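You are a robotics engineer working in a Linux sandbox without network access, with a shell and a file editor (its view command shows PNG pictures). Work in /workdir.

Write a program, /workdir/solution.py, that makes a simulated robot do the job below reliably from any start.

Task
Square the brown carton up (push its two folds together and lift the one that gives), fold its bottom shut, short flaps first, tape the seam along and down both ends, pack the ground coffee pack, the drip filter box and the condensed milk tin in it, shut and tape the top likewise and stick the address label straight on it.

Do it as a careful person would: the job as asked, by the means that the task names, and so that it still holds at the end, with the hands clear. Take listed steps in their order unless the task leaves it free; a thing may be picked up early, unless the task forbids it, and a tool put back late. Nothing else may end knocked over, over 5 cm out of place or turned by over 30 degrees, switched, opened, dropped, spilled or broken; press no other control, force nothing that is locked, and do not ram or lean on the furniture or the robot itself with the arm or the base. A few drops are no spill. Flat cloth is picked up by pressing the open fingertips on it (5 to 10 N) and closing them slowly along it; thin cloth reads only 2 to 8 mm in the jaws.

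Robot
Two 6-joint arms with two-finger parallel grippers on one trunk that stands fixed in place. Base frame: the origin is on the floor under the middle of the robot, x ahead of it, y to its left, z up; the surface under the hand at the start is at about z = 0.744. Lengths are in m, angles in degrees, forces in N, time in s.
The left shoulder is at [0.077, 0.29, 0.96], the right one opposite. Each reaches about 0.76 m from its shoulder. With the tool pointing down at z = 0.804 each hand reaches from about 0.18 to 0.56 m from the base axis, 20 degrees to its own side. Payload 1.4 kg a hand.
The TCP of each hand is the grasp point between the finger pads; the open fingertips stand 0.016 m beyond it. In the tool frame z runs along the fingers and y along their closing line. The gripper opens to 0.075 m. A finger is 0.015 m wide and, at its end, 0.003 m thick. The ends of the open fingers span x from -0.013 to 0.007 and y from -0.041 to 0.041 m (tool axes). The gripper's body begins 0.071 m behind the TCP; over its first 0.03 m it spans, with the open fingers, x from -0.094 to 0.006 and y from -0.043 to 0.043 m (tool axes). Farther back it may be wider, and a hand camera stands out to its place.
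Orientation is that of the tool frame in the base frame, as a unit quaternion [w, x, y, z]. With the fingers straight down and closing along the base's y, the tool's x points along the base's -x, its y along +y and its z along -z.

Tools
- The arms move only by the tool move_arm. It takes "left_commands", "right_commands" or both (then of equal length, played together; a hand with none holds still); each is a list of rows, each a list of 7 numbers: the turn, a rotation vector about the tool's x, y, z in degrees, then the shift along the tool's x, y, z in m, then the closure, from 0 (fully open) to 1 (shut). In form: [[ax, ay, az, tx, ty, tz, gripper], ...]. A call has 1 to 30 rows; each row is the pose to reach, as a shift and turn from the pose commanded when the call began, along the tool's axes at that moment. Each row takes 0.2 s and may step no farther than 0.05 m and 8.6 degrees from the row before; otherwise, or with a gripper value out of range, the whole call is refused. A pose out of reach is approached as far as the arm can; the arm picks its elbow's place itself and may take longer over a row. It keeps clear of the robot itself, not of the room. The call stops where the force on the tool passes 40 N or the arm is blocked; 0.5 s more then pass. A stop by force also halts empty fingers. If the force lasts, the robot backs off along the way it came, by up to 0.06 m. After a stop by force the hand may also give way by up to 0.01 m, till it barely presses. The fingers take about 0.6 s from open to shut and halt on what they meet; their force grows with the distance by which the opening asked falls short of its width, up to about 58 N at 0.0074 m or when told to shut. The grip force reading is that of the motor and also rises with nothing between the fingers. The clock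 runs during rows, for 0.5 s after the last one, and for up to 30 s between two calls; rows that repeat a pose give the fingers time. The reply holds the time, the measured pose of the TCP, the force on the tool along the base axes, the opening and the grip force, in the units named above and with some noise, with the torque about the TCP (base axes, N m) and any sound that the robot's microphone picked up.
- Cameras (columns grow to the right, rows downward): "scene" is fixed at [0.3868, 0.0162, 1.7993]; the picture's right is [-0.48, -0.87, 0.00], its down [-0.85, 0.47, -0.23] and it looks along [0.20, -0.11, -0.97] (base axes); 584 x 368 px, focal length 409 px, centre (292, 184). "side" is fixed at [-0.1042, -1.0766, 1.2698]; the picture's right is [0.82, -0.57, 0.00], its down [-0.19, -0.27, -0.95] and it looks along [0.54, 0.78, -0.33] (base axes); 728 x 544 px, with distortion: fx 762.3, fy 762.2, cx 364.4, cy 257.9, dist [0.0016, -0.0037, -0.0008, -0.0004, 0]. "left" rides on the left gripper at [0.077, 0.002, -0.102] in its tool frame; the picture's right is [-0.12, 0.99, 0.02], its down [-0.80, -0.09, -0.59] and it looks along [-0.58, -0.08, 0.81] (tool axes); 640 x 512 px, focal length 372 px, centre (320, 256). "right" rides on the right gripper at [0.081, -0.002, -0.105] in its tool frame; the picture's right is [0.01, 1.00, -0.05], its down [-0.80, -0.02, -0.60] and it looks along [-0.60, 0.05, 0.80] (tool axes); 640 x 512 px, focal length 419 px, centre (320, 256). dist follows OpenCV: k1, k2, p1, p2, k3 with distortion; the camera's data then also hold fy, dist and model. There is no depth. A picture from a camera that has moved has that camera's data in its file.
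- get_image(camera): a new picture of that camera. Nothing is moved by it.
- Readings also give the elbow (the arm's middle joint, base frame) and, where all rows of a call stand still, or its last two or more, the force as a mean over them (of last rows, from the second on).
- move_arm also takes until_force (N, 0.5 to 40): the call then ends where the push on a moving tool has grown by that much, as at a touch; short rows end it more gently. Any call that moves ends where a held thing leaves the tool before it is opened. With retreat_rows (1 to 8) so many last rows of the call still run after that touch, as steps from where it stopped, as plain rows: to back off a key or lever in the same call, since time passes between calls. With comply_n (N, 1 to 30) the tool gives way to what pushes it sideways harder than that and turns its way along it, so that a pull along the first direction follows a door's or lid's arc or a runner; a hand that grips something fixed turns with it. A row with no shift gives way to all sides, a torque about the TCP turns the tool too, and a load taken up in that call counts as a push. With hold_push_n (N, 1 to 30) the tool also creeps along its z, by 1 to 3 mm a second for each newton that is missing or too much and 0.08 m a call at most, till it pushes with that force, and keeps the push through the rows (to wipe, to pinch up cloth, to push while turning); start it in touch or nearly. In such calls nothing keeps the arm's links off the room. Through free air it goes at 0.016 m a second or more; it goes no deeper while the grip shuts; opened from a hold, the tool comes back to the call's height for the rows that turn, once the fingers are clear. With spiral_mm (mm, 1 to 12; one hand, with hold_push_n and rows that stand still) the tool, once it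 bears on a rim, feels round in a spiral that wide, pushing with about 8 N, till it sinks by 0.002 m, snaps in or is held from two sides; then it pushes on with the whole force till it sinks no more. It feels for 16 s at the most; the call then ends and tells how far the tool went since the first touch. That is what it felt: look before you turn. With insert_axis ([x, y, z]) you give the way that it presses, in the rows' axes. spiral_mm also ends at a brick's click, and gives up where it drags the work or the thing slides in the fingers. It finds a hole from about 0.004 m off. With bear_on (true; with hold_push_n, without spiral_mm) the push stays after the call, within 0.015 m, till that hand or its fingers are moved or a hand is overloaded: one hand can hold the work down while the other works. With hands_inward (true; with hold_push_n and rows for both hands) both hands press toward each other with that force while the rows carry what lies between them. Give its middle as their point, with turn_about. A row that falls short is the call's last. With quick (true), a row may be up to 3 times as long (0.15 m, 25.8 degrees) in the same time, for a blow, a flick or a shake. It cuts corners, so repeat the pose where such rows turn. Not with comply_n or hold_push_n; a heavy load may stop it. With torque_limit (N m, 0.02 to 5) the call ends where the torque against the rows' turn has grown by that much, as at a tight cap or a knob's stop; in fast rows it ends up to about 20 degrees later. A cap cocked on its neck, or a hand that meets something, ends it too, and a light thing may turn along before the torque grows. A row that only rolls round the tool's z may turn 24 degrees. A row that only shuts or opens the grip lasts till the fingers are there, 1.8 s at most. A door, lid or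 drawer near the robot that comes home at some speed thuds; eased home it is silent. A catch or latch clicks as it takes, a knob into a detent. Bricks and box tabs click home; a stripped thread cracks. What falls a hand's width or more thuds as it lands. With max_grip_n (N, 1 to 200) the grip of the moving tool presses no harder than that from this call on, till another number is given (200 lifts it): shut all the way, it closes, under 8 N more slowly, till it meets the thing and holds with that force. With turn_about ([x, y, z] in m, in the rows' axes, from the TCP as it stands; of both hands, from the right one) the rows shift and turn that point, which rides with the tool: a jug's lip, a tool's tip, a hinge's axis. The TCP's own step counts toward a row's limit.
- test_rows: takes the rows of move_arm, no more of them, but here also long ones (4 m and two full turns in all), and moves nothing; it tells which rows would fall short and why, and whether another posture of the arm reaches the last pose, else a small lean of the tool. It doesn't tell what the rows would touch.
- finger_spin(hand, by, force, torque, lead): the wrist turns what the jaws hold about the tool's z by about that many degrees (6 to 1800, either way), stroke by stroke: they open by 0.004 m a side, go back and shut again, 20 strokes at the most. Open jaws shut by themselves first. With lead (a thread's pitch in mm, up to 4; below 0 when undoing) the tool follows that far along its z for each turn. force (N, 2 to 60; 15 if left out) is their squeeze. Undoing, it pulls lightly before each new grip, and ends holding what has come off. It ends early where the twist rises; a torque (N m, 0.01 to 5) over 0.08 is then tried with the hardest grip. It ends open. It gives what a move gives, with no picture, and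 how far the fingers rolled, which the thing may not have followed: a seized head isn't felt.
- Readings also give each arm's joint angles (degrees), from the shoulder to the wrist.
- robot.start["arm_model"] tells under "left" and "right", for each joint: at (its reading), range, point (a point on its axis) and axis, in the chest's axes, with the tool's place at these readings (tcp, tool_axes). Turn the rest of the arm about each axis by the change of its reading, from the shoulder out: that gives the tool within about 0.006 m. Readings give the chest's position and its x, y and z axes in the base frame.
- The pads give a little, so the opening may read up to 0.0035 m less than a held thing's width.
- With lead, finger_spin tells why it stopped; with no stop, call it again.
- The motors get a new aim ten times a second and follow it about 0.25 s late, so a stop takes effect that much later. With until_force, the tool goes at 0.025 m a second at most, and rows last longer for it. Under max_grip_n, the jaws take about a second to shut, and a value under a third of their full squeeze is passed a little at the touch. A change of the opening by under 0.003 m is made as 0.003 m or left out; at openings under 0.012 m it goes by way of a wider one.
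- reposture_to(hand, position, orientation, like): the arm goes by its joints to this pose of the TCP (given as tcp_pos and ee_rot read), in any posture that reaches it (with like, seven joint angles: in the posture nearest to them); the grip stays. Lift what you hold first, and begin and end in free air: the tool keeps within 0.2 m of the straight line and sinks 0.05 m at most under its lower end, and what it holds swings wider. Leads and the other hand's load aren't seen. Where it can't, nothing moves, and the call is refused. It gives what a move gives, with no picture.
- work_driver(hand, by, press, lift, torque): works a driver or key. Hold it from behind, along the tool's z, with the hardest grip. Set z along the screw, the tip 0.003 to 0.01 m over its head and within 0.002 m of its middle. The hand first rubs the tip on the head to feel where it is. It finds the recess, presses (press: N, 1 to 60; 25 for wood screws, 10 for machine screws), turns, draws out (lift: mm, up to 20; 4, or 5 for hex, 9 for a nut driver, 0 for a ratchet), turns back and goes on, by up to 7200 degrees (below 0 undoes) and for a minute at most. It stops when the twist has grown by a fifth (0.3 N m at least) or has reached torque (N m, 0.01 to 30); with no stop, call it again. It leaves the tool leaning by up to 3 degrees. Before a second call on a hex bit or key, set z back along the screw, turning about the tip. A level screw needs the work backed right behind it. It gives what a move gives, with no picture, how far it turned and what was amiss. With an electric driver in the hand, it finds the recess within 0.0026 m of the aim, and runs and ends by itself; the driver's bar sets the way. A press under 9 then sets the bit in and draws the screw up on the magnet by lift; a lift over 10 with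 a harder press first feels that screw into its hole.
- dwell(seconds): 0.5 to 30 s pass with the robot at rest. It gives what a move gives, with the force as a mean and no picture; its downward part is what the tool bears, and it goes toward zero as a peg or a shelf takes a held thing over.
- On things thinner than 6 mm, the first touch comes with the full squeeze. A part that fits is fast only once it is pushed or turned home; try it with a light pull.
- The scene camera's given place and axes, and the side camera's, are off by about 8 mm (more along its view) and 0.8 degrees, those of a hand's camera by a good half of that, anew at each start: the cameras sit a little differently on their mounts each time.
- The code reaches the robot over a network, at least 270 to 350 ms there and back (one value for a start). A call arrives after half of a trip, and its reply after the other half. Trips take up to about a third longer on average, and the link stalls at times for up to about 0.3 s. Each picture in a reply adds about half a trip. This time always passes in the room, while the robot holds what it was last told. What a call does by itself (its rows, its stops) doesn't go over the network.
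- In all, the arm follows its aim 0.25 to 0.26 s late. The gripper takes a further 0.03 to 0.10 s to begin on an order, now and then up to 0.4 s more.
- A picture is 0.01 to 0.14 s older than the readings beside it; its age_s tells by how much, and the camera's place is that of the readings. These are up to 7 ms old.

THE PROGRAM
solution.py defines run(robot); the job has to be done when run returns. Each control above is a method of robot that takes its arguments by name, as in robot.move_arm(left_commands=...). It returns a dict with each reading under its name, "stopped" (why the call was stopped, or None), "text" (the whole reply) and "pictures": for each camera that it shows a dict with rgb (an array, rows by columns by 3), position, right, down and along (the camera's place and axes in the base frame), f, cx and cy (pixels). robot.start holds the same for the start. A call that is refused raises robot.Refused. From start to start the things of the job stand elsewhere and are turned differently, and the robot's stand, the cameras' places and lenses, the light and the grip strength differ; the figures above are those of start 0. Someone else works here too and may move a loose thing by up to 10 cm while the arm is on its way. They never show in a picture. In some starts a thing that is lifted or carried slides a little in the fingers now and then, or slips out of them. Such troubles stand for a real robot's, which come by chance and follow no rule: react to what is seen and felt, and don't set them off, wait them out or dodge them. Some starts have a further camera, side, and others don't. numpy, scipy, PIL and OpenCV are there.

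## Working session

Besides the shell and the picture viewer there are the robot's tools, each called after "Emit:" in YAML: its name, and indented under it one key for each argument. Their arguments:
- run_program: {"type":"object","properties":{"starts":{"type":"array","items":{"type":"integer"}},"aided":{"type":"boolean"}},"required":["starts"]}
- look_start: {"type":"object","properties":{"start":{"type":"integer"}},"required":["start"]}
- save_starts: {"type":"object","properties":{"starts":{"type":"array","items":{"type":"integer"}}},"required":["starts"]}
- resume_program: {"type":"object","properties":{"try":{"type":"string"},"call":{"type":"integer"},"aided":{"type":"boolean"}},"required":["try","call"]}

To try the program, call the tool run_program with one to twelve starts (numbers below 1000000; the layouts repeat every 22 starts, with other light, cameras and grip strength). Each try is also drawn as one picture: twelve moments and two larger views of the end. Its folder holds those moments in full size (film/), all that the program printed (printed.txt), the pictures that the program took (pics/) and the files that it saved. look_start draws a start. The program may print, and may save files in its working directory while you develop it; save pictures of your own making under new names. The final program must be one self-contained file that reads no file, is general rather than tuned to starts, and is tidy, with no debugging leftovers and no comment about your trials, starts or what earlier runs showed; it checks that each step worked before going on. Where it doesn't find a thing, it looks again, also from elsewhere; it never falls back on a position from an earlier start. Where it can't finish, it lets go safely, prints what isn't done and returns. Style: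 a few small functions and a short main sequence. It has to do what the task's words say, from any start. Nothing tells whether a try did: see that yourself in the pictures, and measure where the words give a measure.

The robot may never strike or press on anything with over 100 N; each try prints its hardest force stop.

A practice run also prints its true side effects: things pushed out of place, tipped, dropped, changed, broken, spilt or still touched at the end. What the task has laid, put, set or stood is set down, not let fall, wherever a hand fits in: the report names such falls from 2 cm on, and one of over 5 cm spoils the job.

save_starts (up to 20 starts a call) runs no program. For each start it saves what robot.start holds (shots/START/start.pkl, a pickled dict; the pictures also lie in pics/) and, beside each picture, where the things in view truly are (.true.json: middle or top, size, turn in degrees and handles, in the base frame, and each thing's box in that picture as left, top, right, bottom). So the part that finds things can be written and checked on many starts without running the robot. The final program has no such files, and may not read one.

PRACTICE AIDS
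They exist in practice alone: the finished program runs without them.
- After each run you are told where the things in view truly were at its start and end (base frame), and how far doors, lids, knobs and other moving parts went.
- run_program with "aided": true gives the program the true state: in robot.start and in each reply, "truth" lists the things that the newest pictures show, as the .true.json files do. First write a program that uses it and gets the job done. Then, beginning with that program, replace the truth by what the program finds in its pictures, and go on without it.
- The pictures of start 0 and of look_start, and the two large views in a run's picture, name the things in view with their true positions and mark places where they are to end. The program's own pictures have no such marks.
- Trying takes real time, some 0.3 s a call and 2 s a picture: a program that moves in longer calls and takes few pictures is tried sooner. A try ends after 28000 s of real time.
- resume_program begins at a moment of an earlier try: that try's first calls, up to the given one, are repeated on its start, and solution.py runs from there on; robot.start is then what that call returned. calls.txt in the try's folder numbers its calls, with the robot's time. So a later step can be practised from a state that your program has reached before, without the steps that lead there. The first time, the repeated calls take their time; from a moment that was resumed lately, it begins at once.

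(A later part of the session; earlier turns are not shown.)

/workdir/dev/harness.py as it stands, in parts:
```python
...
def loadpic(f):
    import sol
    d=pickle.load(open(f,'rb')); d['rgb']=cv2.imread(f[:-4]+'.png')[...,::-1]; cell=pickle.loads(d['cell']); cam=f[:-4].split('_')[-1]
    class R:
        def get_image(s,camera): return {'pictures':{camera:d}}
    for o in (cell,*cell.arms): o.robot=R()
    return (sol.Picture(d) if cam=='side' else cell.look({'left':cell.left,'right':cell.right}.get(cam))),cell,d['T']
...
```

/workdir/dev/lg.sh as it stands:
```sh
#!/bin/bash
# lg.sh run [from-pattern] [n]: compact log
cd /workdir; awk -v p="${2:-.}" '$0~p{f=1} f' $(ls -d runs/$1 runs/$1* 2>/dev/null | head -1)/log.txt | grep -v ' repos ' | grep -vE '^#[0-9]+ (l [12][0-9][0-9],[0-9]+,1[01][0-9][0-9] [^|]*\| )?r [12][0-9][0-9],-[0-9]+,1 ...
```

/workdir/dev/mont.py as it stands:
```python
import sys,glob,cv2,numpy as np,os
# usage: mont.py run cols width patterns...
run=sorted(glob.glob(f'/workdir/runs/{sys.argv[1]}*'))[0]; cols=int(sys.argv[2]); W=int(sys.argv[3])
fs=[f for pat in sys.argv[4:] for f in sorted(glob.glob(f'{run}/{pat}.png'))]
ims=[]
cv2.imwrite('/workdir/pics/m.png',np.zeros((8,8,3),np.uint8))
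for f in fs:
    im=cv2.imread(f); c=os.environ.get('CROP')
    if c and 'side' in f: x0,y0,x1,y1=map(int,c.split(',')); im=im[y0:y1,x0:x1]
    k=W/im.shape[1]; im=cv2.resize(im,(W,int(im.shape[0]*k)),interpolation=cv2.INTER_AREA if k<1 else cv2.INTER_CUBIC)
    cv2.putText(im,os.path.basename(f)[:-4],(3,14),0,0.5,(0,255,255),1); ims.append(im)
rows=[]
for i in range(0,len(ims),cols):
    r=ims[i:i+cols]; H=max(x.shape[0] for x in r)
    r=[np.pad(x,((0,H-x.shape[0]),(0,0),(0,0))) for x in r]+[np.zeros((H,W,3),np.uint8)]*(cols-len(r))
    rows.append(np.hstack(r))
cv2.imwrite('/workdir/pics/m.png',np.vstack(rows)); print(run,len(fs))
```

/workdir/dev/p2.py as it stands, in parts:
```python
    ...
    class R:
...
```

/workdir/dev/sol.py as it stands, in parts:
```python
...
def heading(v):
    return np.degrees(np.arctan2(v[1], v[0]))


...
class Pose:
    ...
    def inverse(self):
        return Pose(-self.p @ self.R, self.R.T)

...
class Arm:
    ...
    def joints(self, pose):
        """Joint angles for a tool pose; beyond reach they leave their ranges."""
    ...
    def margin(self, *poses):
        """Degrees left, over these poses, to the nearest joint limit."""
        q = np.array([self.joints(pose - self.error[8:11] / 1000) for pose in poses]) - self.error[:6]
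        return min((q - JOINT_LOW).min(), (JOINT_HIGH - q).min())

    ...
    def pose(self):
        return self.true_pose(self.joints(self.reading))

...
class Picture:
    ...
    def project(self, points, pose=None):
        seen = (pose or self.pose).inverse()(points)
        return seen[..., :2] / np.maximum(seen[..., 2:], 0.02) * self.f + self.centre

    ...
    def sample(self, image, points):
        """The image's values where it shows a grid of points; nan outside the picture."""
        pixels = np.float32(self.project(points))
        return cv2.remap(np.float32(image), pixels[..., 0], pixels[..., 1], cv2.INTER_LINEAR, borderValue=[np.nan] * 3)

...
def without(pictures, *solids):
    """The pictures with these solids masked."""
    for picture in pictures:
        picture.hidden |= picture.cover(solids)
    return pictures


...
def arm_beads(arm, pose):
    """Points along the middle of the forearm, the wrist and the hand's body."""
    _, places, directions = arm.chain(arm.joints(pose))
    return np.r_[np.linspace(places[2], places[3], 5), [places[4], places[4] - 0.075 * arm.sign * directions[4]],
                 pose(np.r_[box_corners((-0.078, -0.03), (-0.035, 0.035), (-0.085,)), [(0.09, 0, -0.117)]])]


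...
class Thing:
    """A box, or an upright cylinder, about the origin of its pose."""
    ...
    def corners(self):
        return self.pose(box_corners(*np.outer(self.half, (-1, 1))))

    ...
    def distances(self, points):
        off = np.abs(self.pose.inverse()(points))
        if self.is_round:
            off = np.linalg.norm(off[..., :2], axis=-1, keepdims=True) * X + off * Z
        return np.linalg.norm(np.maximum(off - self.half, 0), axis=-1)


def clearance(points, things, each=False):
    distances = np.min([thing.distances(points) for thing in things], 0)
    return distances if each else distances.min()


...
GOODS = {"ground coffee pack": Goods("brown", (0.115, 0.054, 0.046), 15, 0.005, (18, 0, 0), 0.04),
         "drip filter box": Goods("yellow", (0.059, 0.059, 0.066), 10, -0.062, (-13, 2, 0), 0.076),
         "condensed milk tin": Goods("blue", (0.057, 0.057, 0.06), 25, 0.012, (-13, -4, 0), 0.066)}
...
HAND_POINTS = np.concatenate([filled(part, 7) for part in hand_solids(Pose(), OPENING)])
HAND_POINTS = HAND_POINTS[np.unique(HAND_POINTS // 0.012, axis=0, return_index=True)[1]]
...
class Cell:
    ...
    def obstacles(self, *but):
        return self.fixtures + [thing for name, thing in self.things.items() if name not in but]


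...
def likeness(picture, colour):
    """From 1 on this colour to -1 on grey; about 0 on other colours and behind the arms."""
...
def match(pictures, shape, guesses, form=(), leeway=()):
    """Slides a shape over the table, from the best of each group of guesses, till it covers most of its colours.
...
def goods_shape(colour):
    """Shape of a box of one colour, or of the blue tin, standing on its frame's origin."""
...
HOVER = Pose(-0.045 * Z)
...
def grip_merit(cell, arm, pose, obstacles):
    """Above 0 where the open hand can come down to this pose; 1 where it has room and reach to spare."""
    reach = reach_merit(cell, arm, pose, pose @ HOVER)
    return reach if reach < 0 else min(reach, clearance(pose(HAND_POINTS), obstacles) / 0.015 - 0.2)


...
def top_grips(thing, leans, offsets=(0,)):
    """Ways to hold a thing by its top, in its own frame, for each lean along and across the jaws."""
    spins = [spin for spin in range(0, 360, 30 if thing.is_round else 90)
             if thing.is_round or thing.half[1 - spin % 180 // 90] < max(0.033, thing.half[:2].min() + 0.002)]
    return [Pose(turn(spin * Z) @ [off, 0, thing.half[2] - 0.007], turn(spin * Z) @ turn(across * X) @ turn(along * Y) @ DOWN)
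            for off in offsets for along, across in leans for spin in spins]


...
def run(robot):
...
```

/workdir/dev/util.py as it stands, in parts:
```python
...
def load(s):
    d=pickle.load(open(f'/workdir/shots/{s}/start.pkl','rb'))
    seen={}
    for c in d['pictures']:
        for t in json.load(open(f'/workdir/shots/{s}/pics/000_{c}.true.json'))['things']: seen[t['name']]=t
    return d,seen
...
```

```bash
cd /workdir; for s in 100 13 35 57 101 123 145 167 78 56; do echo == $s; grep -E "STOPPED|FAILED" runs/088_start$s/log.txt | cut -c7-90 | sort | uniq -c; done; W=130 dev/lg.sh 088_start35 "MARK seen" 60 | tail -45
```

```text
== 100
      1  STOPPED clear_away the condensed milk tin has been moved
== 13
      1  STOPPED bring_gun stopped in row 1 (right hand): the held thing left the tool; the 
      1  STOPPED pack stopped in row 5 (left hand): the held thing left the tool; the comman
      1  STOPPED pack the drip filter box has been moved
      1  STOPPED shut_and_tape the hand does not hold both long flaps
== 35
      3  STOPPED clear_away the condensed milk tin has been moved
      3  STOPPED clear_away the grip missed
      1  the grip missed
== 57
      1  STOPPED pack the grip missed
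      1  STOPPED shut_and_tape stopped in row 10 (left hand): the held thing left the tool; 
      1  the grip missed
== 101
      2  STOPPED look_around the hand camera did not make out its fingertips
      1  STOPPED pack stopped in row 4 (left hand): the arm was blocked (forearm on somethin
      1  STOPPED pack stopped in row 9 (left hand): the held thing left the tool; the comman
      2  STOPPED pack the condensed milk tin has been moved
      1  STOPPED pack the grip missed
      1  STOPPED shut_and_tape the gun has slid in the fingers
      1  STOPPED shut_and_tape the hand does not hold both long flaps
      1  STOPPED shut_and_tape the tape has gaps
== 123
      1  STOPPED look_around the hand camera did not make out its fingertips
      1  STOPPED shut_and_tape stopped in row 10 (left hand): the held thing left the tool; 
== 145
      1  STOPPED shut_and_tape the fingers missed the flap
      7  STOPPED stand_up a pose was out of reach
      1  a pose was out of reach
== 167
== 78
      1  STOPPED tip_over the carton has been moved
== 56
      1  STOPPED pack the ground coffee pack has been moved
#99 r 82,-689,925 d=-1,-7,-1/1 F=0,-1,-1 g=75
  SEEN red ta 150,-706 -29  q=0.81 err 1,2/1
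  SEEN ground 357,-37 114 106,48,40 q=0.78 err -1,-1/-1 true 108,52,39
  NOTE shift grou left [535. 150.] 0.957
#110 l 348,-25,873 d=-5,4,-2/1 F=0,1,1 g=75
#111 l 352,-29,812 d=-1,-1,-3/1 F=-1,0,2 g=75
#112 l 354,-30,813 d=0,-2,-3/1 F=-2,0,-1 g=75
  CLOSE 9,-3 0 q=0.83
#114 l 364,-40,773 d=-2,-1,0/1 F=-3,5,2 g=75
#115 l 366,-44,772 d=-1,-5,-1/1 F=4,-3,4 g=44
#116 l 366,-44,772 d=-1,-5,-1/1 F=4,-3,4 g=44
#117 l 367,-43,868 d=0,-4,-2/1 F=1,0,-3 g=44
#118 l 536,151,871 d=1,1,0/0 F=-8,2,-2 g=44
#119 l 532,153,795 d=-4,3,0/1 F=-1,1,0 g=44
#120 l 534,152,771 d=-1,2,1/1 F=0,0,1 g=44
#121 l 535,152,771 d=0,2,0/1 F=1,0,1 g=75
#122 l 532,154,936 d=6,0,2/2 F=-6,3,-2 g=75
  SEEN ground 521,158 162 106,51,34 q=0.80 err -2,-2/1 true 108,52,39
  SEEN conden 451,58 0 54,57,59 q=0.42 err -2,0/29 true 57,57,58
  NOTE shift cond left [535. 225.] 0.16
#132 l 448,86,885 d=-3,2,-1/1 F=0,-1,2 g=75
#133 l 449,85,827 d=-2,0,2/1 F=0,0,1 g=75
#134 l 454,84,828 d=1,-1,3/1 F=-1,0,1 g=75
#135 l 450,85,824 d=-1,0,1/1 F=2,0,1 g=75
  CLOSE 14,-5 5 q=0.22
  NOTE STOPPED clear_away the condensed milk tin has been moved
#137 l 450,85,824 d=-1,-1,1/1 F=0,0,0 g=75
#138 l 455,111,979 d=4,-1,-1/1 F=0,0,-2 g=75
#139 l 451,112,980 d=0,0,0/0 F=-2,-1,-1 g=75
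#140 l 450,140,1134 d=-1,1,-2/0 F=0,-1,-1 g=75
  SEEN conden 450,60 -2 53,57,61 q=0.42 err -4,1/27 true 57,57,58
  NOTE shift cond left [535. 225.] 0.173
#146 l 446,86,888 d=-4,0,0/1 F=-1,0,1 g=75
#147 l 448,84,828 d=-2,-2,0/0 F=0,0,1 g=75
#148 l 452,85,828 d=1,-2,1/1 F=-4,0,1 g=75
#149 l 449,86,826 d=-1,-2,0/1 F=2,-1,-1 g=75
  CLOSE 16,-5 5 q=0.24
#151 l 455,55,803 d=6,-6,13/4 F=-3,4,10 g=75
#152 l 455,51,805 d=5,-11,15/5 F=0,2,8 g=0
  NOTE STOPPED clear_away the grip missed
#153 l 452,87,948 d=2,-1,2/2 F=1,-1,-2 g=0
#154 l 451,114,1103 d=0,-1,0/1 F=-1,0,-1 g=0
  SEEN conden 461,38 -5 53,57,59 q=0.37 err -4,0/26 true 57,57,58
  NOTE shift cond left [535. 225.] 0.182
#160 l 462,66,887 d=-2,2,1/1 F=0,1,1 g=75
```

```bash
cd /workdir && W=130 dev/lg.sh 088_start57 "MARK coffee" 200 | grep -vE "SEEN carton" | grep -E "SEEN|NOTE|CLOSE|g=([0-9]|[1-6][0-9])( |$)" | awk '!/^#/||!seen[$NF]++' | head -50;  W=210 dev/lg.sh 088_start145 "MARK bottom" 24; grep "NOTE tip" runs/088*/log.txt
```

```text
  SEEN conden 632,126 -14 61,57,60 q=0.57 err 2,-9/-13 true 57,57,58
  SEEN drip f 632,44 18 57,53,64 q=0.84 err 1,-10/-2 true 57,57,66
  NOTE shift drip left [360. -25.] 0.292
  CLOSE 7,-1 2 q=0.69
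#462 l 647,36,808 d=9,-8,11/3 F=3,-3,8 g=0
  NOTE STOPPED pack the grip missed
  SEEN conden 633,126 -10 59,57,61 q=0.60 err 3,-8/-9 true 57,57,58
  SEEN drip f 676,33 14 57,54,63 q=0.84 err 1,-9/-1 true 57,57,66
  NOTE shift drip None None 0.0
  NOTE shift cond left [460.  75.] 0.347
  CLOSE 6,-9 1 q=0.64
#482 l 640,117,792 d=2,-1,0/1 F=-8,2,0 g=58
  SEEN conden 452,84 6 56,57,56 q=0.65 err 5,-2/-4 true 57,57,58
  SEEN drip f 676,33 14 57,54,63 q=0.84 err 1,-9/-1 true 57,57,66
  NOTE shift drip None None 0.0
  NOTE shift cond left [435.  75.] 0.978
  CLOSE 5,-7 15 q=0.64
#507 l 458,77,786 d=1,0,-1/1 F=5,-3,6 g=56
  SEEN conden 430,79 -16 56,57,55 q=0.64 err 6,-4/20 true 57,57,58
  SEEN drip f 677,32 14 57,54,62 q=0.84 err 2,-10/-1 true 57,57,66
  NOTE shift drip None None 0.0
  NOTE shift cond left [435.  75.] 0.979
  CLOSE 4,-5 2 q=0.69
  SEEN conden 429,81 4 56,57,57 q=0.60 err 5,-2/-27 true 57,57,58
  SEEN drip f 677,33 14 57,55,62 q=0.84 err 1,-8/-1 true 57,57,66
  NOTE shift drip None None 0.0
  NOTE shift cond left [435.  75.] 0.979
  CLOSE 4,-7 16 q=0.65
  SEEN conden 430,81 4 56,57,57 q=0.52 err 5,-1/17 true 57,57,58
  SEEN drip f 676,34 14 57,55,63 q=0.84 err 1,-8/-1 true 57,57,66
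  NOTE shift drip None None 0.0
  NOTE shift cond left [435.  75.] 0.978
  CLOSE 4,-7 9 q=0.60
  SEEN conden 431,81 4 56,57,56 q=0.45 err 6,-2/-19 true 57,57,58
  SEEN drip f 676,34 14 57,54,63 q=0.86 err 1,-8/-1 true 57,57,66
  NOTE shift drip None None 0.0
  NOTE shift cond left [435.  75.] 0.978
  CLOSE 3,-7 5 q=0.47
MARK bottom 351
  SEEN carton 433,-216 -45 1 q=0.92 err -6,-3,0/0 [380,-272,862 yaw -45 tilt 90] btf=2
#356 l 288,-132,876 d=-6,4,-2/1 F=-2,1,1 g=0 | r 495,-358,878 d=-3,1,-1/1 F=0,1,2 g=0
  CLOSE 1,0 1 q=0.95
#359 l 324,-157,885 d=-19,23,-15/8 F=-9,12,2 g=0 | r 481,-337,876 d=30,-23,-9/10 F=2,-9,3 g=0
#360 l 351,36,879 d=0,17,-12/5 F=3,7,1 g=0 | r 306,-200,879 d=-3,-18,-11/6 F=2,-10,0 g=0
#361 l 447,9,870 d=3,18,-7/5 F=-4,10,4 g=0 | r 402,-222,866 d=-2,-20,-10/6 F=-5,-9,4 g=0
#362 l 416,77,970 d=2,-2,-1/1 F=0,-1,-2 g=0 | r 335,-259,971 d=1,0,0/1 F=0,1,-3 g=0
  SEEN carton 307,-89 -96 -2 q=0.93 err -2,-1,-1/1 [355,-91,891 yaw -97 tilt 180] 
MARK lying 366
  SEEN carton 306,-88 -96 -1 q=0.93 err -3,-1,0/1 [355,-91,891 yaw -97 tilt 180] 
  NOTE raising -0.284
#373 l 209,-44,895 d=1,4,5/2 F=0,0,2 g=75 left OOR: row 18 (row 18: the arm would meet the robot's body; short by 0.01 m and 0.0 degrees)
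  NOTE STOPPED stand_up a pose was out of reach
#374 l 211,-46,899 d=2,-1,4/2 F=0,-1,-1 g=75
#375 l 194,-6,1042 d=1,-1,11/4 F=1,0,-2 g=75
  SEEN carton 306,-88 -96 -1 q=0.93 err -2,-1,0/1 [355,-91,891 yaw -97 tilt 180] 
  NOTE raising -0.273
#381 l 210,-46,896 d=1,3,6/1 F=0,0,2 g=75 left OOR: row 18 (row 18: the arm would meet the robot's body; short by 0.006 m and 0.0 degrees)
  NOTE STOPPED stand_up a pose was out of reach
#382 l 211,-47,901 d=2,-1,5/1 F=0,0,2 g=75
#383 l 193,-4,1038 d=1,3,8/3 F=2,1,-3 g=75
  SEEN carton 307,-89 -96 -1 q=0.93 err -2,-1,-1/1 [355,-91,891 yaw -97 tilt 180] 
  NOTE raising -0.266
runs/088_start100/log.txt:  NOTE tip [ 420. -210.] -88 0.61
runs/088_start101/log.txt:  NOTE tip [400.  10.] -88 0.305
runs/088_start123/log.txt:  NOTE tip [400.  10.] -88 0.305
runs/088_start13/log.txt:  NOTE tip [ 380. -130.] -104 0.399
runs/088_start145/log.txt:  NOTE tip [380. -90.] -104 0.345
runs/088_start167/log.txt:  NOTE tip [400. -10.] -88 0.363
runs/088_start35/log.txt:  NOTE tip [380. -70.] -104 0.3
runs/088_start56/log.txt:  NOTE tip [ 420. -210.] -88 0.61
runs/088_start57/log.txt:  NOTE tip [380. -70.] -104 0.3
runs/088_start78/log.txt:  NOTE tip [ 400. -190.] -88 0.594
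```

```bash
cd /workdir && sed -n 1,93p src/g_seeing.py; cat dev/reg3.py | head -30
```

```text
# ---------------------------------------------------------------- finding things

# Lowest and highest shades: warmth against the table's, greenness and lightness against the card's.
COLOURS = {"card": ((0.3, -0.09, -1.6), (1.2, 0.11, 0.8)),
           "yellow": ((0.5, 0.09, -1.2), (9, 9, 9)),
           "tape": ((0.9, -0.05, -9), (9, 9, 0)),
           "brown": ((0.17, -0.25, -9), (1.2, -0.03, 9)),
           "red": ((0.45, -9, -9), (9, -0.24, 9)),
           "blue": ((-9, -9, -1.9), (-0.17, 9, 0)),
           "metal": ((0.07, -0.12, -1.0), (0.36, 0.06, 9)),
           "dark": ((-0.4, -9, -9), (0.25, 9, -0.4)),
           "paper": ((0.04, -0.15, 0.13), (0.4, 0.1, 9)),
           "white": ((-0.1, -0.15, 0.2), (0.33, 0.08, 9))}
SOFTNESS = np.float32([0.1, 0.03, 0.12])


def likeness(picture, colour):
    """From 1 on this colour to -1 on grey; about 0 on other colours and behind the arms."""
    if colour == "tin":
        return np.maximum(likeness(picture, "blue"), likeness(picture, "metal"))
    low, high = np.float32(COLOURS[colour])
    like = (np.minimum(picture.shades - low, high - picture.shades) / SOFTNESS).min(2)
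    like = np.clip(like, np.where(picture.shades[..., 0] > 0.35, -0.25, -1), 1)
    if colour == "card":
        like = np.maximum(like, 1.5 * ndimage.binary_fill_holes(ndimage.binary_closing(like > 0, iterations=3)) - 1)
    return cv2.morphologyEx(np.float32(like), cv2.MORPH_CLOSE, np.ones((3, 3))) * (1 - picture.hidden)


def running_sum(image):
    return np.pad(image, 1).cumsum(1)


def sum_within(sums, pixels):
    """Sum of an image, given by its running sums, over the convex hull of these pixels."""
    a = cv2.convexHull(np.float32(pixels))[:, 0]
    b = np.roll(a, 1, 0)
    top, bottom = np.clip([a[:, 1].min(), a[:, 1].max()], -1, len(sums))
    rows = top + (bottom - top) * np.arange(0.5, 60)[:, None] / 60
    share = (rows - a[:, 1]) / (b[:, 1] - a[:, 1] + 1e-6)
    columns = a[:, 0] + share * (b[:, 0] - a[:, 0])
    beside = 1e9 * (np.abs(share - 0.5) > 0.5) * (1 + np.abs(columns))
    ends = np.c_[(columns + beside).min(1), (columns - beside).max(1)]
    values = ndimage.map_coordinates(sums, [rows.repeat(2, 1) + 1, np.clip(ends + 0.5, 0, 9999)], order=1, mode="nearest")
    return (values[:, 1] - values[:, 0]).mean() * (bottom - top)


def match(pictures, shape, guesses, form=(), leeway=()):
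    """Slides a shape over the table, from the best of each group of guesses, till it covers most of its colours.

    `shape(*form)` lists convex parts as (colour, corners, weight). Returns pose, form and quality (1 at best).
    """
    sums = [{colour: running_sum(likeness(picture, colour)) for colour, _, _ in shape(*form)} for picture in pictures]

    def area(guess, pose, form, sums=sums):
        parts = [(colour, pose(corners), weight, guess(corners.mean(0))) for colour, corners, weight in shape(*form)]
        return sum(weight * sum_within(table[colour], picture.project(corners))
                   * ((middle - picture.pose.p) @ picture.pose.R[:, 2] / picture.f) ** 2
                   for picture, table in zip(pictures, sums) for colour, corners, weight, middle in parts)

    def refine(guess):
        def varied(x):
            return Pose(guess.p + np.r_[x[:2], 0] / 100, turn(6 * x[2] * Z) @ guess.R), form + x[3:] * leeway

        x = np.zeros(3 + len(form))
        for step in (1.5, -0.4):
            x = minimize(lambda x: sum(x[3:] ** 2 + (x[3:] / 2) ** 8) - 1e4 * area(guess, *varied(x)), x, method="Nelder-Mead",
                         options=dict(initial_simplex=np.r_[[x], x + step * np.eye(len(x))], xatol=0.03, fatol=0.05)).x
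        return varied(x)

    starts = [max(group, key=lambda guess: area(guess, guess, form)) for group in guesses]
    pose, form = max(map(refine, starts), key=lambda fit: area(fit[0], *fit))
    seen = [dict.fromkeys(sums[0], running_sum(1.0 - picture.hidden)) for picture in pictures]
    return pose, form, area(pose, pose, form) / (area(pose, pose, form, seen) + 5e-4)


def spots(pictures, colour, z, mark, allowed, yaws):
    """Level poses at height z that have their point `mark` where most of a colour shows."""
    grid = ground_grid(z + mark[2], MAP_STEP)
    votes = sum(np.nan_to_num(picture.sample(likeness(picture, colour).clip(0), grid)) for picture in pictures)
    votes = np.where(allowed(grid), ndimage.gaussian_filter(votes, 0.017 / MAP_STEP), -9)
    peaks = (votes == ndimage.maximum_filter(votes, 9)) & (votes >= min(votes.max(), 0.4 * votes.max()))
    return [[level(*place, yaw) @ Pose(-mark) for yaw in yaws] for place in grid[peaks][np.argsort(-votes[peaks])[:4]]]


HUB = np.array([-0.105, 0.059, 0.027])
LABEL = box_corners((-0.038, 0.038), (-0.057, 0.057), (0,))
RING = np.array([turn(angle * Z) @ X for angle in range(0, 360, 20)])


def goods_shape(colour):
    """Shape of a box of one colour, or of the blue tin, standing on its frame's origin."""
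    def box(length, width, height):
        return [(colour, box_corners((-0.5, 0.5), (-0.5, 0.5), (0, 1)) * [length, width, height], 1)]
"""re-fits the SEEN looks of runs; prints mean/sd/max errors old vs new"""
from p2 import *
import sol,harness,re,collections
from multiprocessing import Pool
SH={f'{"LS"[d==SHORT]}{a}/{b}':carton_shape(d,a,b) for d in (LONG,SHORT) for a,b in ((0,0),(0,36),(65,65),(90,90))}
def go(run):
    out=[]; n=0
    for l in open(run+'/log.txt'):
        if l[0]=='#': n=int(l[1:].split()[0])
        if 'SEEN conden' not in l or 'err ?' in l or 'leafl' in l: continue
        fs=[]
        for k,cam in ((1,'scene'),(2,'[lr]*'),(3,'right')):
            g=glob.glob(f'{run}/{n+k:03d}_p_{cam}.pkl')
            if not g: break
            fs+=g
        if not fs: continue
        L=[loadpic(f) for f in fs]; st=pickle.load(open(f'{run}/st/state_{n+len(fs)}.pkl','rb')); c=L[-1][1]; after=pickle.loads(st['cell'])
        c.survey=lambda p:[x[0] for x in L]
        class P: T=L[-1][2]; gauge=st['gauge']; n=snap=mark=0; seen=collections.defaultdict(int); carton=lambda:''
        got=[]; harness.log=lambda *a:got.append(' '.join(map(str,a))); hooks(P,c)
        kind=l.split()[1]
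        try:
            if kind=='carton':
                if float(re.search(r'q=(\S+)',l)[1])<.68: continue
                ks=[k for k,s in SH.items() if np.allclose(np.ptp(s()[0][1],axis=0),2*after.things['carton'].half)]
                if not ks: continue
                k=SH[ks[0]]()[0][1]; g=after.things['carton'].pose@Pose(-(k.min(0)+k.max(0))/2)
                find_carton(c,SH[ks[0]],g+.01*X); kind=ks[0]+('lying' if abs(g.R[2,2])<.5 else 'inv' if g.R[2,2]<0 else '')+f'_{len(fs)}'
            elif kind=='red': find_gun(c)
            elif kind=='addres': find_label(c)
```

```bash
cd /workdir && W=130 dev/lg.sh 088_start57 "shift drip left" 9; ls runs/088_start57/4[5-6]*left.png runs/088_start35/1[3-6]*left.png; python3 - <<'E'
import cv2,numpy as np
ims=[cv2.imread(f'/workdir/runs/{f}_p_left.png') for f in ('088_start35/136','088_start35/150','088_start57/459','088_start57/479')]
print([i is None for i in ims])
ims=[cv2.resize(i,(480,384)) for i in ims if i is not None]
cv2.imwrite('/workdir/pics/m.png',np.hstack(ims))
E
```

```text
  NOTE shift drip left [360. -25.] 0.292
#455 l 622,65,893 d=4,-2,3/1 F=2,-1,0 g=75
#457 l 616,67,829 d=-3,-1,-2/1 F=-7,2,2 g=75
#458 l 622,67,834 d=1,-1,1/0 F=-8,2,0 g=75
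#459 l 617,67,828 d=-1,-1,-3/1 F=8,-2,-1 g=75
  CLOSE 7,-1 2 q=0.69
#461 l 643,41,813 d=4,-3,16/3 F=0,4,16 g=74
#462 l 647,36,808 d=9,-8,11/3 F=3,-3,8 g=0
  NOTE STOPPED pack the grip missed
runs/088_start35/136_p_left.png
runs/088_start35/143_p_left.png
runs/088_start35/150_p_left.png
runs/088_start35/157_p_left.png
runs/088_start35/163_p_left.png
runs/088_start57/452_p_left.png
runs/088_start57/460_p_left.png
runs/088_start57/467_p_left.png
[False, False, True, True][ WARN:0@0.018] global loadsave.cpp:275 findDecoder imread_('/workdir/runs/088_start57/459_p_left.png'): can't open/read file: check file path/integrity
[ WARN:0@0.018] global loadsave.cpp:275 findDecoder imread_('/workdir/runs/088_start57/479_p_left.png'): can't open/read file: check file path/integrity
```

View /workdir/pics/m.png

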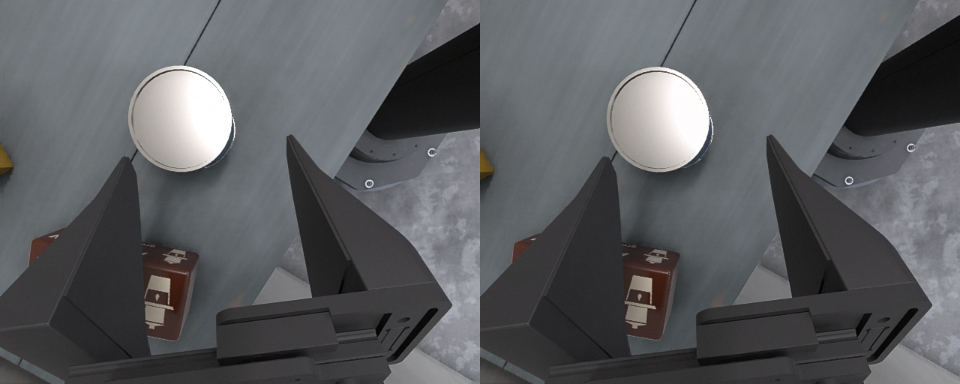

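```bash
cd /workdir && cat dev/r2.py; sed -n 1,45p src/c_pictures.py; python3 - <<'E'
import cv2,numpy as np,glob
ims=[cv2.imread(f'/workdir/runs/088_start57/{f}_p_left.png') for f in ('460','480')]
ims=[cv2.resize(i,(480,384)) for i in ims if i is not None]
cv2.imwrite('/workdir/pics/m.png',np.hstack(ims))
E
```

```text
from p2 import *
import re,os
for run in ['083_start101','083_start123','085_start145','085_start167','083_start100','085_start159']:
    run='/workdir/runs/'+run
    L=open(run+'/log.txt').read(); m=re.search(r'MARK cleared.*\n(?:.*\n)*?.*SEEN carton.*\n#(\d+)(.*)',L)
    c=pickle.loads(pickle.load(open(f'{run}/st/state_{m[1]}.pkl','rb'))['cell']); a=c.right
    print(run[-3:],m[2][:120],'shift',I(a.error[8:11]),'joff',I(a.error[:6]))
    for spot in [(0.18,0),(.16,.02),(.14,.04),(.12,.04),(.10,.04),(.08,.04),(.16,.09)]:
        o=[]
        for h in (0,.03,.06,.14):
            p=fingering(a,c.carton(np.r_[spot,.014+h])); o.append(f'{a.margin(p):.0f}/{1000*clearance(arm_beads(a,p),c.fixtures):.0f}')
        print('   ',spot,I(p.p*1000),*o,I(a.joints(p)))
# ---------------------------------------------------------------- pictures

class Picture:
    """A picture with its camera: `told` is the pose in its data, `pose` the corrected one."""

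    def __init__(self, data):
        self.rgb = cv2.GaussianBlur(np.float32(data["rgb"]), (0, 0), 0.8) + 4
        R = Rotation.from_matrix(np.stack([data["right"], data["down"], data["along"]], 1)).as_matrix()
        self.told = self.pose = Pose(data["position"], R)
        self.f, self.centre = data["f"], np.array([data["cx"], data["cy"]]) - 0.5
        self.hidden = np.zeros(self.rgb.shape[:2], np.uint8)
        self.shades = np.log(self.rgb) @ np.float32([[1, -0.5, 0], [0, 1, 1], [-1, -0.5, 0]])  # warm, lime, light

    def project(self, points, pose=None):
        seen = (pose or self.pose).inverse()(points)
        return seen[..., :2] / np.maximum(seen[..., 2:], 0.02) * self.f + self.centre

    def rays(self, pixels):
        """Directions, in the camera's axes, through these pixels."""
        flat = (np.asarray(pixels) - self.centre) / self.f
        return np.concatenate([flat, np.ones_like(flat[..., :1])], -1)

    def sample(self, image, points):
        """The image's values where it shows a grid of points; nan outside the picture."""
        pixels = np.float32(self.project(points))
        return cv2.remap(np.float32(image), pixels[..., 0], pixels[..., 1], cv2.INTER_LINEAR, borderValue=[np.nan] * 3)

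    def cover(self, solids, grow=0):
        """Mask of what convex solids, each given by its corners, cover in the picture."""
        mask = np.zeros(self.rgb.shape[:2], np.uint8)
        for corners in solids:
            points = filled(corners, 9)
            points = points[self.pose.inverse()(points)[:, 2] > 0.02]
            if len(points):
                cv2.fillConvexPoly(mask, cv2.convexHull(np.int32(self.project(points).round())), 1)
        return cv2.dilate(mask, np.ones((2 * grow + 1,) * 2))

    def tints(self):
        """Warmth (red over blue) and greenness of each pixel, against the grey of the room."""
        warm, lime, _ = self.shades.transpose(2, 0, 1)
        grey = warm < np.percentile(warm, 10) + 0.25
        return warm - np.median(warm[grey]), lime - np.median(lime[grey])

    def cardness(self):
        """High on brown card, low on grey; nan on strong colours and behind the arms."""
```

View /workdir/pics/m.png

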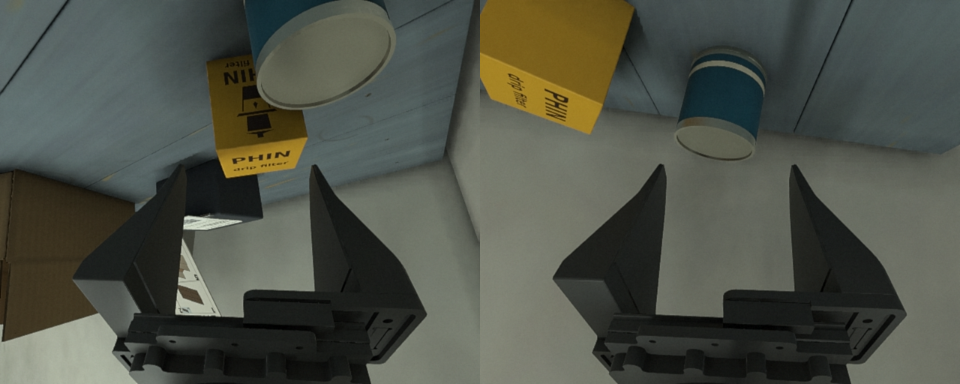

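```bash
cd /workdir/dev && grep -n "def without" -A8 ../src/*.py | head -14; cat > k4.py <<'E'
"""close looks at goods: old vs new"""
from p2 import *
import sol,re
from multiprocessing import Pool
old_like=sol.likeness
def new_like(p,col):
    if col=='tin': return np.maximum(old_like(p,'tin'),np.clip((p.rgb.min(2)-225)/15,-1,1)*(1-p.hidden))
    return old_like(p,col)
def go(run):
    out=[]; n=0; last=''
    for l in open(run+'/log.txt'):
        if l[0]=='#': n=int(l[1:].split()[0]); last=l
        if 'CLOSE' not in l or 'g=75' not in last: continue
        g=glob.glob(f'{run}/{n+1:03d}_p_[lr]*.pkl')
        if not g: continue
        pic,c,T=loadpic(g[0]); arm=c.left if 'left' in g[0] else c.right
        ds=sorted((np.linalg.norm(c.things[k].pose.p-arm.pose(.06*Z)),k) for k in GOODS if k in c.things)
        if not ds or ds[0][0]>.05: continue
        name=ds[0][1]; th=c.things[name]; pose=th.pose
        parts=[(col,k-th.half*Z,w) for col,k,w in goods_shape(GOODS[name].colour)(*2*th.half)]
        depth=pic.pose.inverse()(pose.p)[2]; R=[]; h0=pic.hidden.copy()
        for grow,like in ((0,old_like),(.012,new_like)):
            sol.likeness=like; pic.hidden=h0.copy()
            near=[Thing(t.pose,2*(t.half+grow*(X+Y))).corners() for t in c.obstacles(name) if pic.pose.inverse()(t.pose.p)[2]<depth]
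            s,_,q=match(without([pic],*near),lambda:parts,[[pose]]); R.append(((s.p-pose.p)@arm.pose.R*1000,q))
        out.append((run[-12:],n+1,name[:4],I(R[0][0][:2]),round(R[0][1],2),I(R[1][0][:2]),round(R[1][1],2),np.abs(R[0][0]-R[1][0]).max()))
    return out
if __name__=='__main__':
    A=[x for o in Pool(2).map(go,sorted(glob.glob('/workdir/runs/08[2578]_start*'))) for x in o]; print(len(A))
    for x in A:
        if x[-1]>2 or min(x[4],x[6])<.4: print(*x[:-1])
E
OMP_NUM_THREADS=1 python3 k4.py
```

```text
../src/c_pictures.py:52:def without(pictures, *solids):
../src/c_pictures.py-53-    """The pictures with these solids masked."""
../src/c_pictures.py-54-    for picture in pictures:
../src/c_pictures.py-55-        picture.hidden |= picture.cover(solids)
../src/c_pictures.py-56-    return pictures
../src/c_pictures.py-57-
../src/c_pictures.py-58-
../src/c_pictures.py-59-def find_edges(picture, image, points, along, outward, reach):
../src/c_pictures.py-60-    """Pixels within `reach` of a model's edge points where the image falls most steeply outward."""
--
../src/g_seeing.py:203:def without_gun(cell, pictures):
../src/g_seeing.py-204-    """The pictures with the gun's tape, which looks like card, masked."""
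../src/g_seeing.py-205-    gun = cell.things["gun"].pose @ GUN.pose.inverse()
../src/g_seeing.py-206-    roll = (RING[:, None] * 0.058 + [HUB, HUB * [1, 1, -1]]).reshape(-1, 3)
289
/082_start70 345 grou 2,-1 0.38 2,-1 0.38
/082_start78 131 drip 2,2 0.78 8,2 0.7
085_start145 106 grou -658,303 0.0 -658,303 0.0
085_start146 459 cond 13,-5 0.02 13,-5 0.02
085_start146 476 cond 12,-5 0.19 12,-5 0.19
085_start148 464 cond 3,-1 0.31 3,-1 0.31
087_start100 137 drip 4,1 0.86 6,2 0.84
s/087_start3 379 cond 1,0 0.37 1,0 0.37
/087_start89 135 cond -2,-3 0.05 -1,-2 0.31
/087_start89 475 cond 6,-1 0.24 6,-1 0.22
/087_start89 491 cond 6,-1 0.25 6,-1 0.23
088_start101 717 cond 2,7 0.21 2,7 0.19
088_start101 734 cond 0,11 0.22 0,11 0.2
088_start101 751 cond 1,9 0.22 1,10 0.19
088_start101 768 cond 0,10 0.22 0,10 0.19
088_start101 798 cond -1,12 0.23 0,11 0.21
088_start123 397 grou -5,-1 0.4 -4,0 0.31
088_start123 505 cond 2,7 0.38 2,7 0.36
/088_start13 408 grou 8,-2 0.44 8,-2 0.36
/088_start13 515 drip -75,-66 0.7 -71,-62 0.55
/088_start35 136 cond 4,-14 0.22 5,-13 0.47
/088_start35 150 cond 4,-16 0.24 5,-15 0.45
/088_start35 163 cond 4,-16 0.24 5,-14 0.45
/088_start35 176 cond 4,-16 0.19 4,-14 0.5
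/088_start35 190 cond 6,-15 0.23 7,-12 0.46
/088_start35 205 cond 6,-16 0.21 7,-14 0.46
/088_start57 460 drip -2,6 0.69 0,6 0.7
/088_start78 421 grou 1,-1 0.33 1,-1 0.33
```

```bash
cd /workdir/dev && cat > k5.py <<'E'
from p2 import *
ims=[]
for r,n in (('085_start146',459),('087_start89',475),('088_start101',717),('088_start101',798)):
    f=glob.glob(f'/workdir/runs/{r}/{n}_p_[lr]*.pkl')[0]; pic,c,T=loadpic(f); th=c.things['condensed milk tin']
    im=np.uint8(pic.rgb.clip(0,255))[...,::-1].copy(); lid=th.pose(RING*th.half[0]+th.half[2]*Z)
    cv2.polylines(im,[np.int32(pic.project(lid))],True,(0,255,0),1)
    print(r,n,'lid',np.nanmean(pic.sample(pic.shades,th.pose(RING*.012+th.half[2]*Z)[None]),(0,1)),'table',np.nanmedian(pic.sample(np.where(pic.hidden[...,None],np.nan,pic.shades),th.pose(RING*.08-th.half[2]*Z)[None]),(0,1)))
    ims.append(np.vstack([cv2.resize(im,(320,256)),cv2.resize(np.uint8(127+127*likeness(pic,'tin'))[...,None].repeat(3,2),(320,256))]))
cv2.imwrite('/workdir/pics/m.png',np.hstack(ims))
E
python3 k5.py; W=150 ./lg.sh 088_start101 "MARK drip" 110 | grep -E "NOTE|CLOSE|SEEN co|stopped|g=0" | head -32
```

```text
085_start146 459 lid [ 0.169 -0.011 -0.447] table [-0.035 -0.025 -0.357]
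087_start89 475 lid [ 0.151 -0.019 -0.409] table [-0.008 -0.005 -0.09 ]
088_start101 717 lid [ 0.17  -0.105  0.156] table [-0.021 -0.124 -0.486]
088_start101 798 lid [ 0.173 -0.105  0.191] table [-0.017 -0.12  -0.333]
  SEEN conden 606,156 -4 56,57,54 q=0.60 err -2,-5/-30 true 57,57,58
  NOTE shift cond left [435.  50.] 0.463
  CLOSE 8,-1 6 q=0.21
  NOTE STOPPED pack the condensed milk tin has been moved
  SEEN conden 604,159 -4 56,57,56 q=0.60 err -4,-2/-30 true 57,57,58
  NOTE shift cond left [435.  50.] 0.463
  CLOSE 10,-5 14 q=0.22
  NOTE STOPPED pack the grip missed
#737 l 589,140,943 d=3,0,1/2 F=-1,2,-1 g=0
#738 l 566,121,1100 d=0,0,2/1 F=5,-3,0 g=0
  SEEN conden 624,151 -4 56,57,56 q=0.59 err -4,-3/39 true 57,57,58
  NOTE shift cond left [435.  50.] 0.463
  CLOSE 9,-3 7 q=0.22
  NOTE STOPPED pack the condensed milk tin has been moved
  SEEN conden 624,150 -4 56,57,55 q=0.59 err -4,-4/39 true 57,57,58
  NOTE shift cond left [435.  50.] 0.463
  CLOSE 9,-5 0 q=0.22
  NOTE STOPPED pack stopped in row 4 (left hand): the arm was blocked (forearm on something outside)
  SEEN conden 617,154 -5 56,57,56 q=0.59 err -5,-3/39 true 57,57,58
  NOTE shift cond left [435.  50.] 0.463
  CLOSE 10,-6 15 q=0.23
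  SEEN conden 434,61 1 56,57,54 q=0.59 err 2,-1/37 true 57,57,58
  CLOSE -1,1 5 q=0.64
  CLOSE 1,3 1 q=0.57
#836 r 420,-403,965 d=2,1,0/1 F=2,0,1 g=0 hardest press of base, trunk or arm so far: 35 N
#841 l 321,-206,900 d=-7,4,-5/2 F=3,-5,1 g=3 | r 393,-337,894 d=4,-5,0/2 F=3,-4,2 g=0 hardest press of base, trunk or arm so far: 35 N
#842 l 322,-205,899 d=-3,-3,2/1 F=-1,-4,3 g=3 | r 413,-381,912 d=2,-1,0/0 F=-4,2,0 g=0 hardest press of base, trunk or arm so far: 35 N
#843 l 323,-204,899 d=-3,-1,1/1 F=-2,2,0 g=3 | r 418,-315,856 d=-5,9,5/3 F=-2,2,8 g=0 hardest press of base, trunk or arm so far: 35 N
#844 r 444,-338,966 d=5,1,1/1 F=-3,2,-1 g=0 hardest press of base, trunk or arm so far: 35 N
```

View /workdir/pics/m.png

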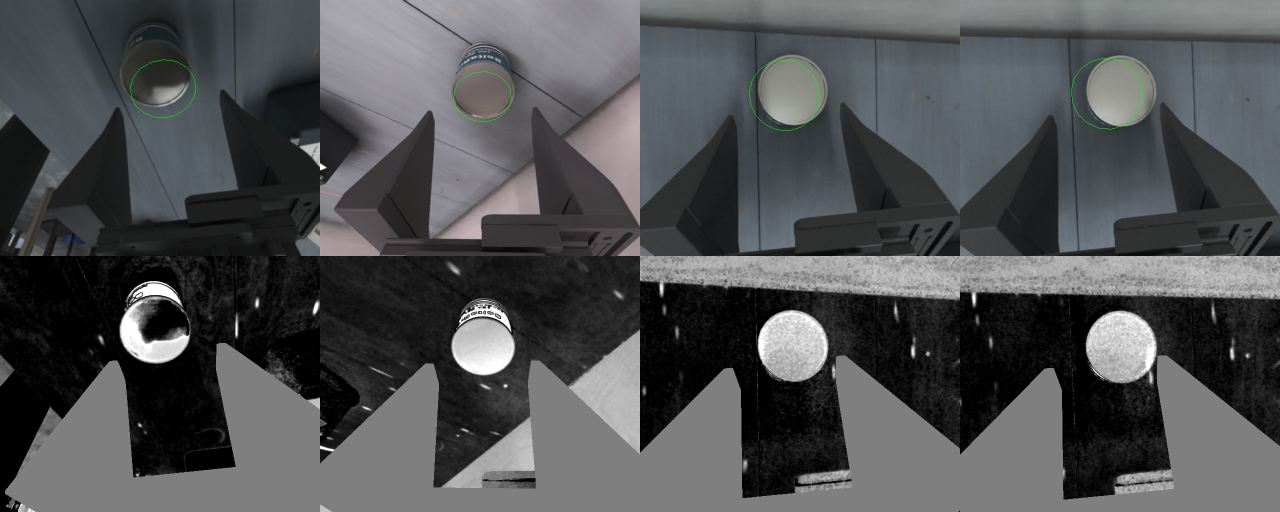

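```bash
cd /workdir/dev && W=190 ./lg.sh 088_start101 "^#763" 14; grep -l "hardest press" ../runs/08*/log.txt; cat > k6.py <<'E'
from p2 import *
for r in sorted(glob.glob('/workdir/runs/088_*')):
    d=pickle.load(open(f'{r}/st/state_seen.pkl','rb')); c=pickle.loads(d['cell']); w=c.fixtures[1]
    print(r[-4:],'edge yaw',round(heading(c.edge.R[:,0])),'wall dist from (600,150)+gauge',round(w.distances(np.array([.6,.15,.8])+d['gauge'])*1000),I(d['gauge']*1000),'joff',I(c.left.error[:6]),I(c.left.error[8:11]))
c=pickle.loads(pickle.load(open('/workdir/runs/088_start101/st/state_772.pkl','rb'))['cell'])
for n in range(764,777):
    c=pickle.loads(pickle.load(open(f'/workdir/runs/088_start101/st/state_{n}.pkl','rb'))['cell']); print(n,I(c.fixtures[1].distances(arm_beads(c.left,c.left.pose))*1000),I(c.left.joints(c.left.reading)))
E
python3 k6.py
```

```text
../runs/088_start101/log.txt
t100 edge yaw -41 wall dist from (600,150)+gauge 147 6,4,-1 joff -1,0,1,0,-1,-2 10,-1,5
t101 edge yaw -38 wall dist from (600,150)+gauge 74 -5,4,2 joff 0,0,-2,0,0,2 0,2,-1
t123 edge yaw -38 wall dist from (600,150)+gauge 74 -9,-1,2 joff 0,0,0,-1,-1,2 -3,-4,1
rt13 edge yaw -38 wall dist from (600,150)+gauge 74 18,13,3 joff -1,0,0,-1,0,1 12,6,0
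t145 edge yaw -38 wall dist from (600,150)+gauge 74 1,-4,2 joff 0,0,-1,-1,-1,2 8,-4,3
t167 edge yaw -38 wall dist from (600,150)+gauge 74 3,-5,2 joff 0,0,0,-1,0,1 6,-6,1
rt35 edge yaw -38 wall dist from (600,150)+gauge 74 -2,-2,1 joff 1,1,-1,-1,-1,1 8,2,5
rt56 edge yaw -41 wall dist from (600,150)+gauge 147 -4,-6,1 joff 0,0,0,0,-1,-2 2,-4,3
rt57 edge yaw -39 wall dist from (600,150)+gauge 64 -5,0,2 joff 2,0,0,-1,-1,2 12,3,5
rt78 edge yaw -39 wall dist from (600,150)+gauge 144 -7,5,0 joff -1,-1,0,0,-1,-2 -4,1,1
764 337,315,293,271,250,233,208,236,172,252,189,269 15,-32,106,74,90,0
765 255,247,239,231,223,221,211,202,198,163,159,84 30,68,35,66,126,-96
766 255,247,239,231,223,221,212,202,198,164,159,84 31,68,34,67,126,-96
767 254,247,239,231,223,221,212,203,199,165,160,85 31,70,43,56,126,-95
768 254,247,239,231,223,221,212,203,199,165,160,85 31,70,43,56,126,-95
769 240,229,218,208,197,194,181,175,171,137,133,57 28,76,41,51,125,-99
770 239,229,218,207,196,193,180,174,170,135,132,56 28,76,40,50,125,-100
771 239,229,218,207,196,193,180,174,170,135,132,56 28,76,40,50,125,-100
772 243,232,221,211,200,196,184,177,174,139,136,59 28,66,39,60,125,-100
773 338,351,364,378,391,389,405,373,364,335,325,253 50,52,66,71,126,-66
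774 341,354,367,379,392,392,409,379,368,340,329,256 50,57,70,55,126,-65
775 341,353,366,378,390,392,408,382,370,343,331,255 50,58,70,47,125,-65
776 339,352,366,380,393,395,412,385,373,346,333,258 51,52,39,82,126,-64
```

```bash
cd /workdir/dev && grep -E "^#77[0-9] " ../runs/088_start101/log.txt | cut -c1-260; python3 mont.py 088_start101 3 420 '78[0-9]_p_*'
```

```text
#770 l 628,147,787 d=5,-3,1/1 F=-5,2,1 g=58
#771 l 628,147,787 d=5,-3,1/1 F=-5,2,1 g=58
#772 l 623,146,878 d=-1,-4,-8/2 F=8,-4,-3 g=57
#773 l 433,49,882 d=-2,-1,-4/1 F=3,-5,-2 g=57
#774 l 445,32,819 d=11,-19,8/7 F=-1,2,8 g=57 the left forearm leant on something, up to 34 N
#775 l 460,16,809 d=26,-35,23/14 F=-2,5,4 g=57 the left forearm leant on something, up to 47 N hardest press of base, trunk or arm so far: 35 N stopped in row 4 (left hand): the arm was blocked (forearm on something outside); the commanded pose is now the meas
#776 l 459,12,985 d=-1,-3,-10/2 F=-3,6,-3 g=57 the left forearm leant on something, up to 17 N hardest press of base, trunk or arm so far: 35 N
#777 l 620,150,989 d=-4,0,-7/3 F=-4,3,-2 g=57 hardest press of base, trunk or arm so far: 35 N
#778 repos l 622,151,989  F=7,-5,-1 g=57 hardest press of base, trunk or arm so far: 35 N
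#779 l 622,148,808 d=-2,-2,-3/2 F=-8,5,-2 g=57 hardest press of base, trunk or arm so far: 35 N
/workdir/runs/088_start101 3
```

View /workdir/pics/m.png

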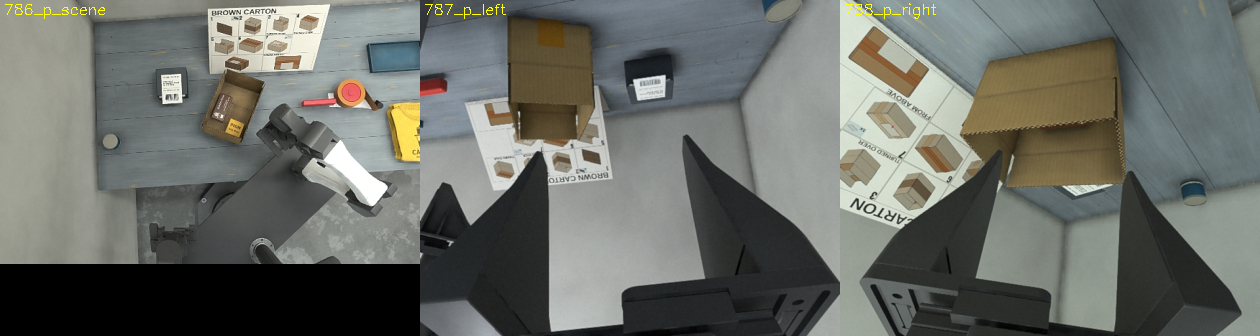

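```bash
cd /workdir/dev && cat > k6.py <<'E'
from p2 import *
for n in (773,774,775,805,806):
    c=pickle.loads(pickle.load(open(f'/workdir/runs/088_start101/st/state_{n}.pkl','rb'))['cell']); B=arm_beads(c.left,c.left.pose)
    print(n,I(c.left.pose.p*1000),'carton',I(c.things['carton'].distances(B)*1000),'trunk',I(TRUNK.distances(B)*1000),'z',I(B[:,2]*1000),I(c.left.pose.R[:,2]*100))
E
python3 k6.py
```

```text
773 433,49,882 carton 371,313,258,206,161,106,63,107,56,133,96,215 trunk 220,219,227,241,261,220,262,194,254,211,272,294 z 1123,1109,1094,1079,1065,991,982,901,911,929,938,1028 38,45,-81
774 445,32,819 carton 349,288,227,167,110,69,13,87,44,117,85,187 trunk 204,197,199,211,231,211,258,206,265,219,279,275 z 1104,1080,1055,1031,1006,932,931,840,857,865,882,962 44,37,-82
775 460,16,809 carton 345,283,222,162,104,60,15,68,40,102,80,181 trunk 201,194,196,209,230,217,265,220,277,231,290,277 z 1100,1075,1049,1023,998,924,932,830,854,852,876,946 49,30,-82
805 432,50,808 carton 358,297,235,174,114,96,24,126,72,152,108,204 trunk 201,192,193,205,225,204,251,195,254,210,270,271 z 1100,1073,1045,1018,991,918,909,828,837,855,865,954 38,45,-81
806 435,52,795 carton 349,287,225,163,102,96,24,127,74,152,108,199 trunk 193,183,184,197,218,203,250,200,257,211,271,268 z 1090,1061,1031,1001,972,898,888,809,819,838,848,941 41,47,-78
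```

```bash
cd /workdir/dev && cat > k1.py <<'E'
from p2 import *
import sol
for r,n,name in (('088_start57','end','drip filter box'),):
    c=pickle.loads(pickle.load(open(f'/workdir/runs/{r}/st/state_{n}.pkl','rb'))['cell'])
    th=c.things[name]; obs=c.obstacles(name); print(r,I(th.pose.p*1000),'feeder',I(c.things['feeder'].pose.p*1000),I(c.left.error[8:11]))
    for arm in c.arms:
        L=[]
        for ln in [(a,b) for a in (0,12,-12,24,-24,36,-36,46,-46) for b in (0,8,-8,16,-16)]:
          for k,g in enumerate(top_grips(th,[ln])):
            P=th.pose@g
            L.append((round(float(grip_merit(c,arm,P,obs)),2),round(arm.margin(P,P@HOVER)),round(clearance(P(HAND_POINTS),obs)*1000),k,ln))
        print(arm.side,sorted(L)[::-1][:9])
E
OMP_NUM_THREADS=1 python3 k1.py
```

```text
088_start57 676,34,769 feeder 622,-171,776 12,3,5
left [(1.0, 20, 43, 0, (-46, -16)), (-0.19, 0, 51, 0, (-46, -8)), (-0.32, -1, 0, 1, (36, -16)), (-0.41, -3, 0, 1, (46, -16)), (-0.57, -4, 0, 1, (46, -8)), (-1.29, 5, 0, 3, (-46, 16)), (-1.34, -14, 0, 1, (24, -16)), (-1.5, -16, 28, 0, (-36, -16)), (-1.57, -16, 0, 1, (36, -8))]
right [(-1.86, -20, 39, 0, (-46, 16)), (-2.1, -23, 44, 0, (-46, 8)), (-2.36, -26, 51, 0, (-46, 0)), (-2.64, -29, 51, 0, (-46, -8)), (-2.93, -33, 43, 0, (-46, -16)), (-3.25, -37, 46, 0, (-36, 16)), (-3.53, -40, 53, 0, (-36, 8)), (-3.8, -43, 26, 2, (46, -16)), (-3.85, -44, 45, 0, (-36, 0))]
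```

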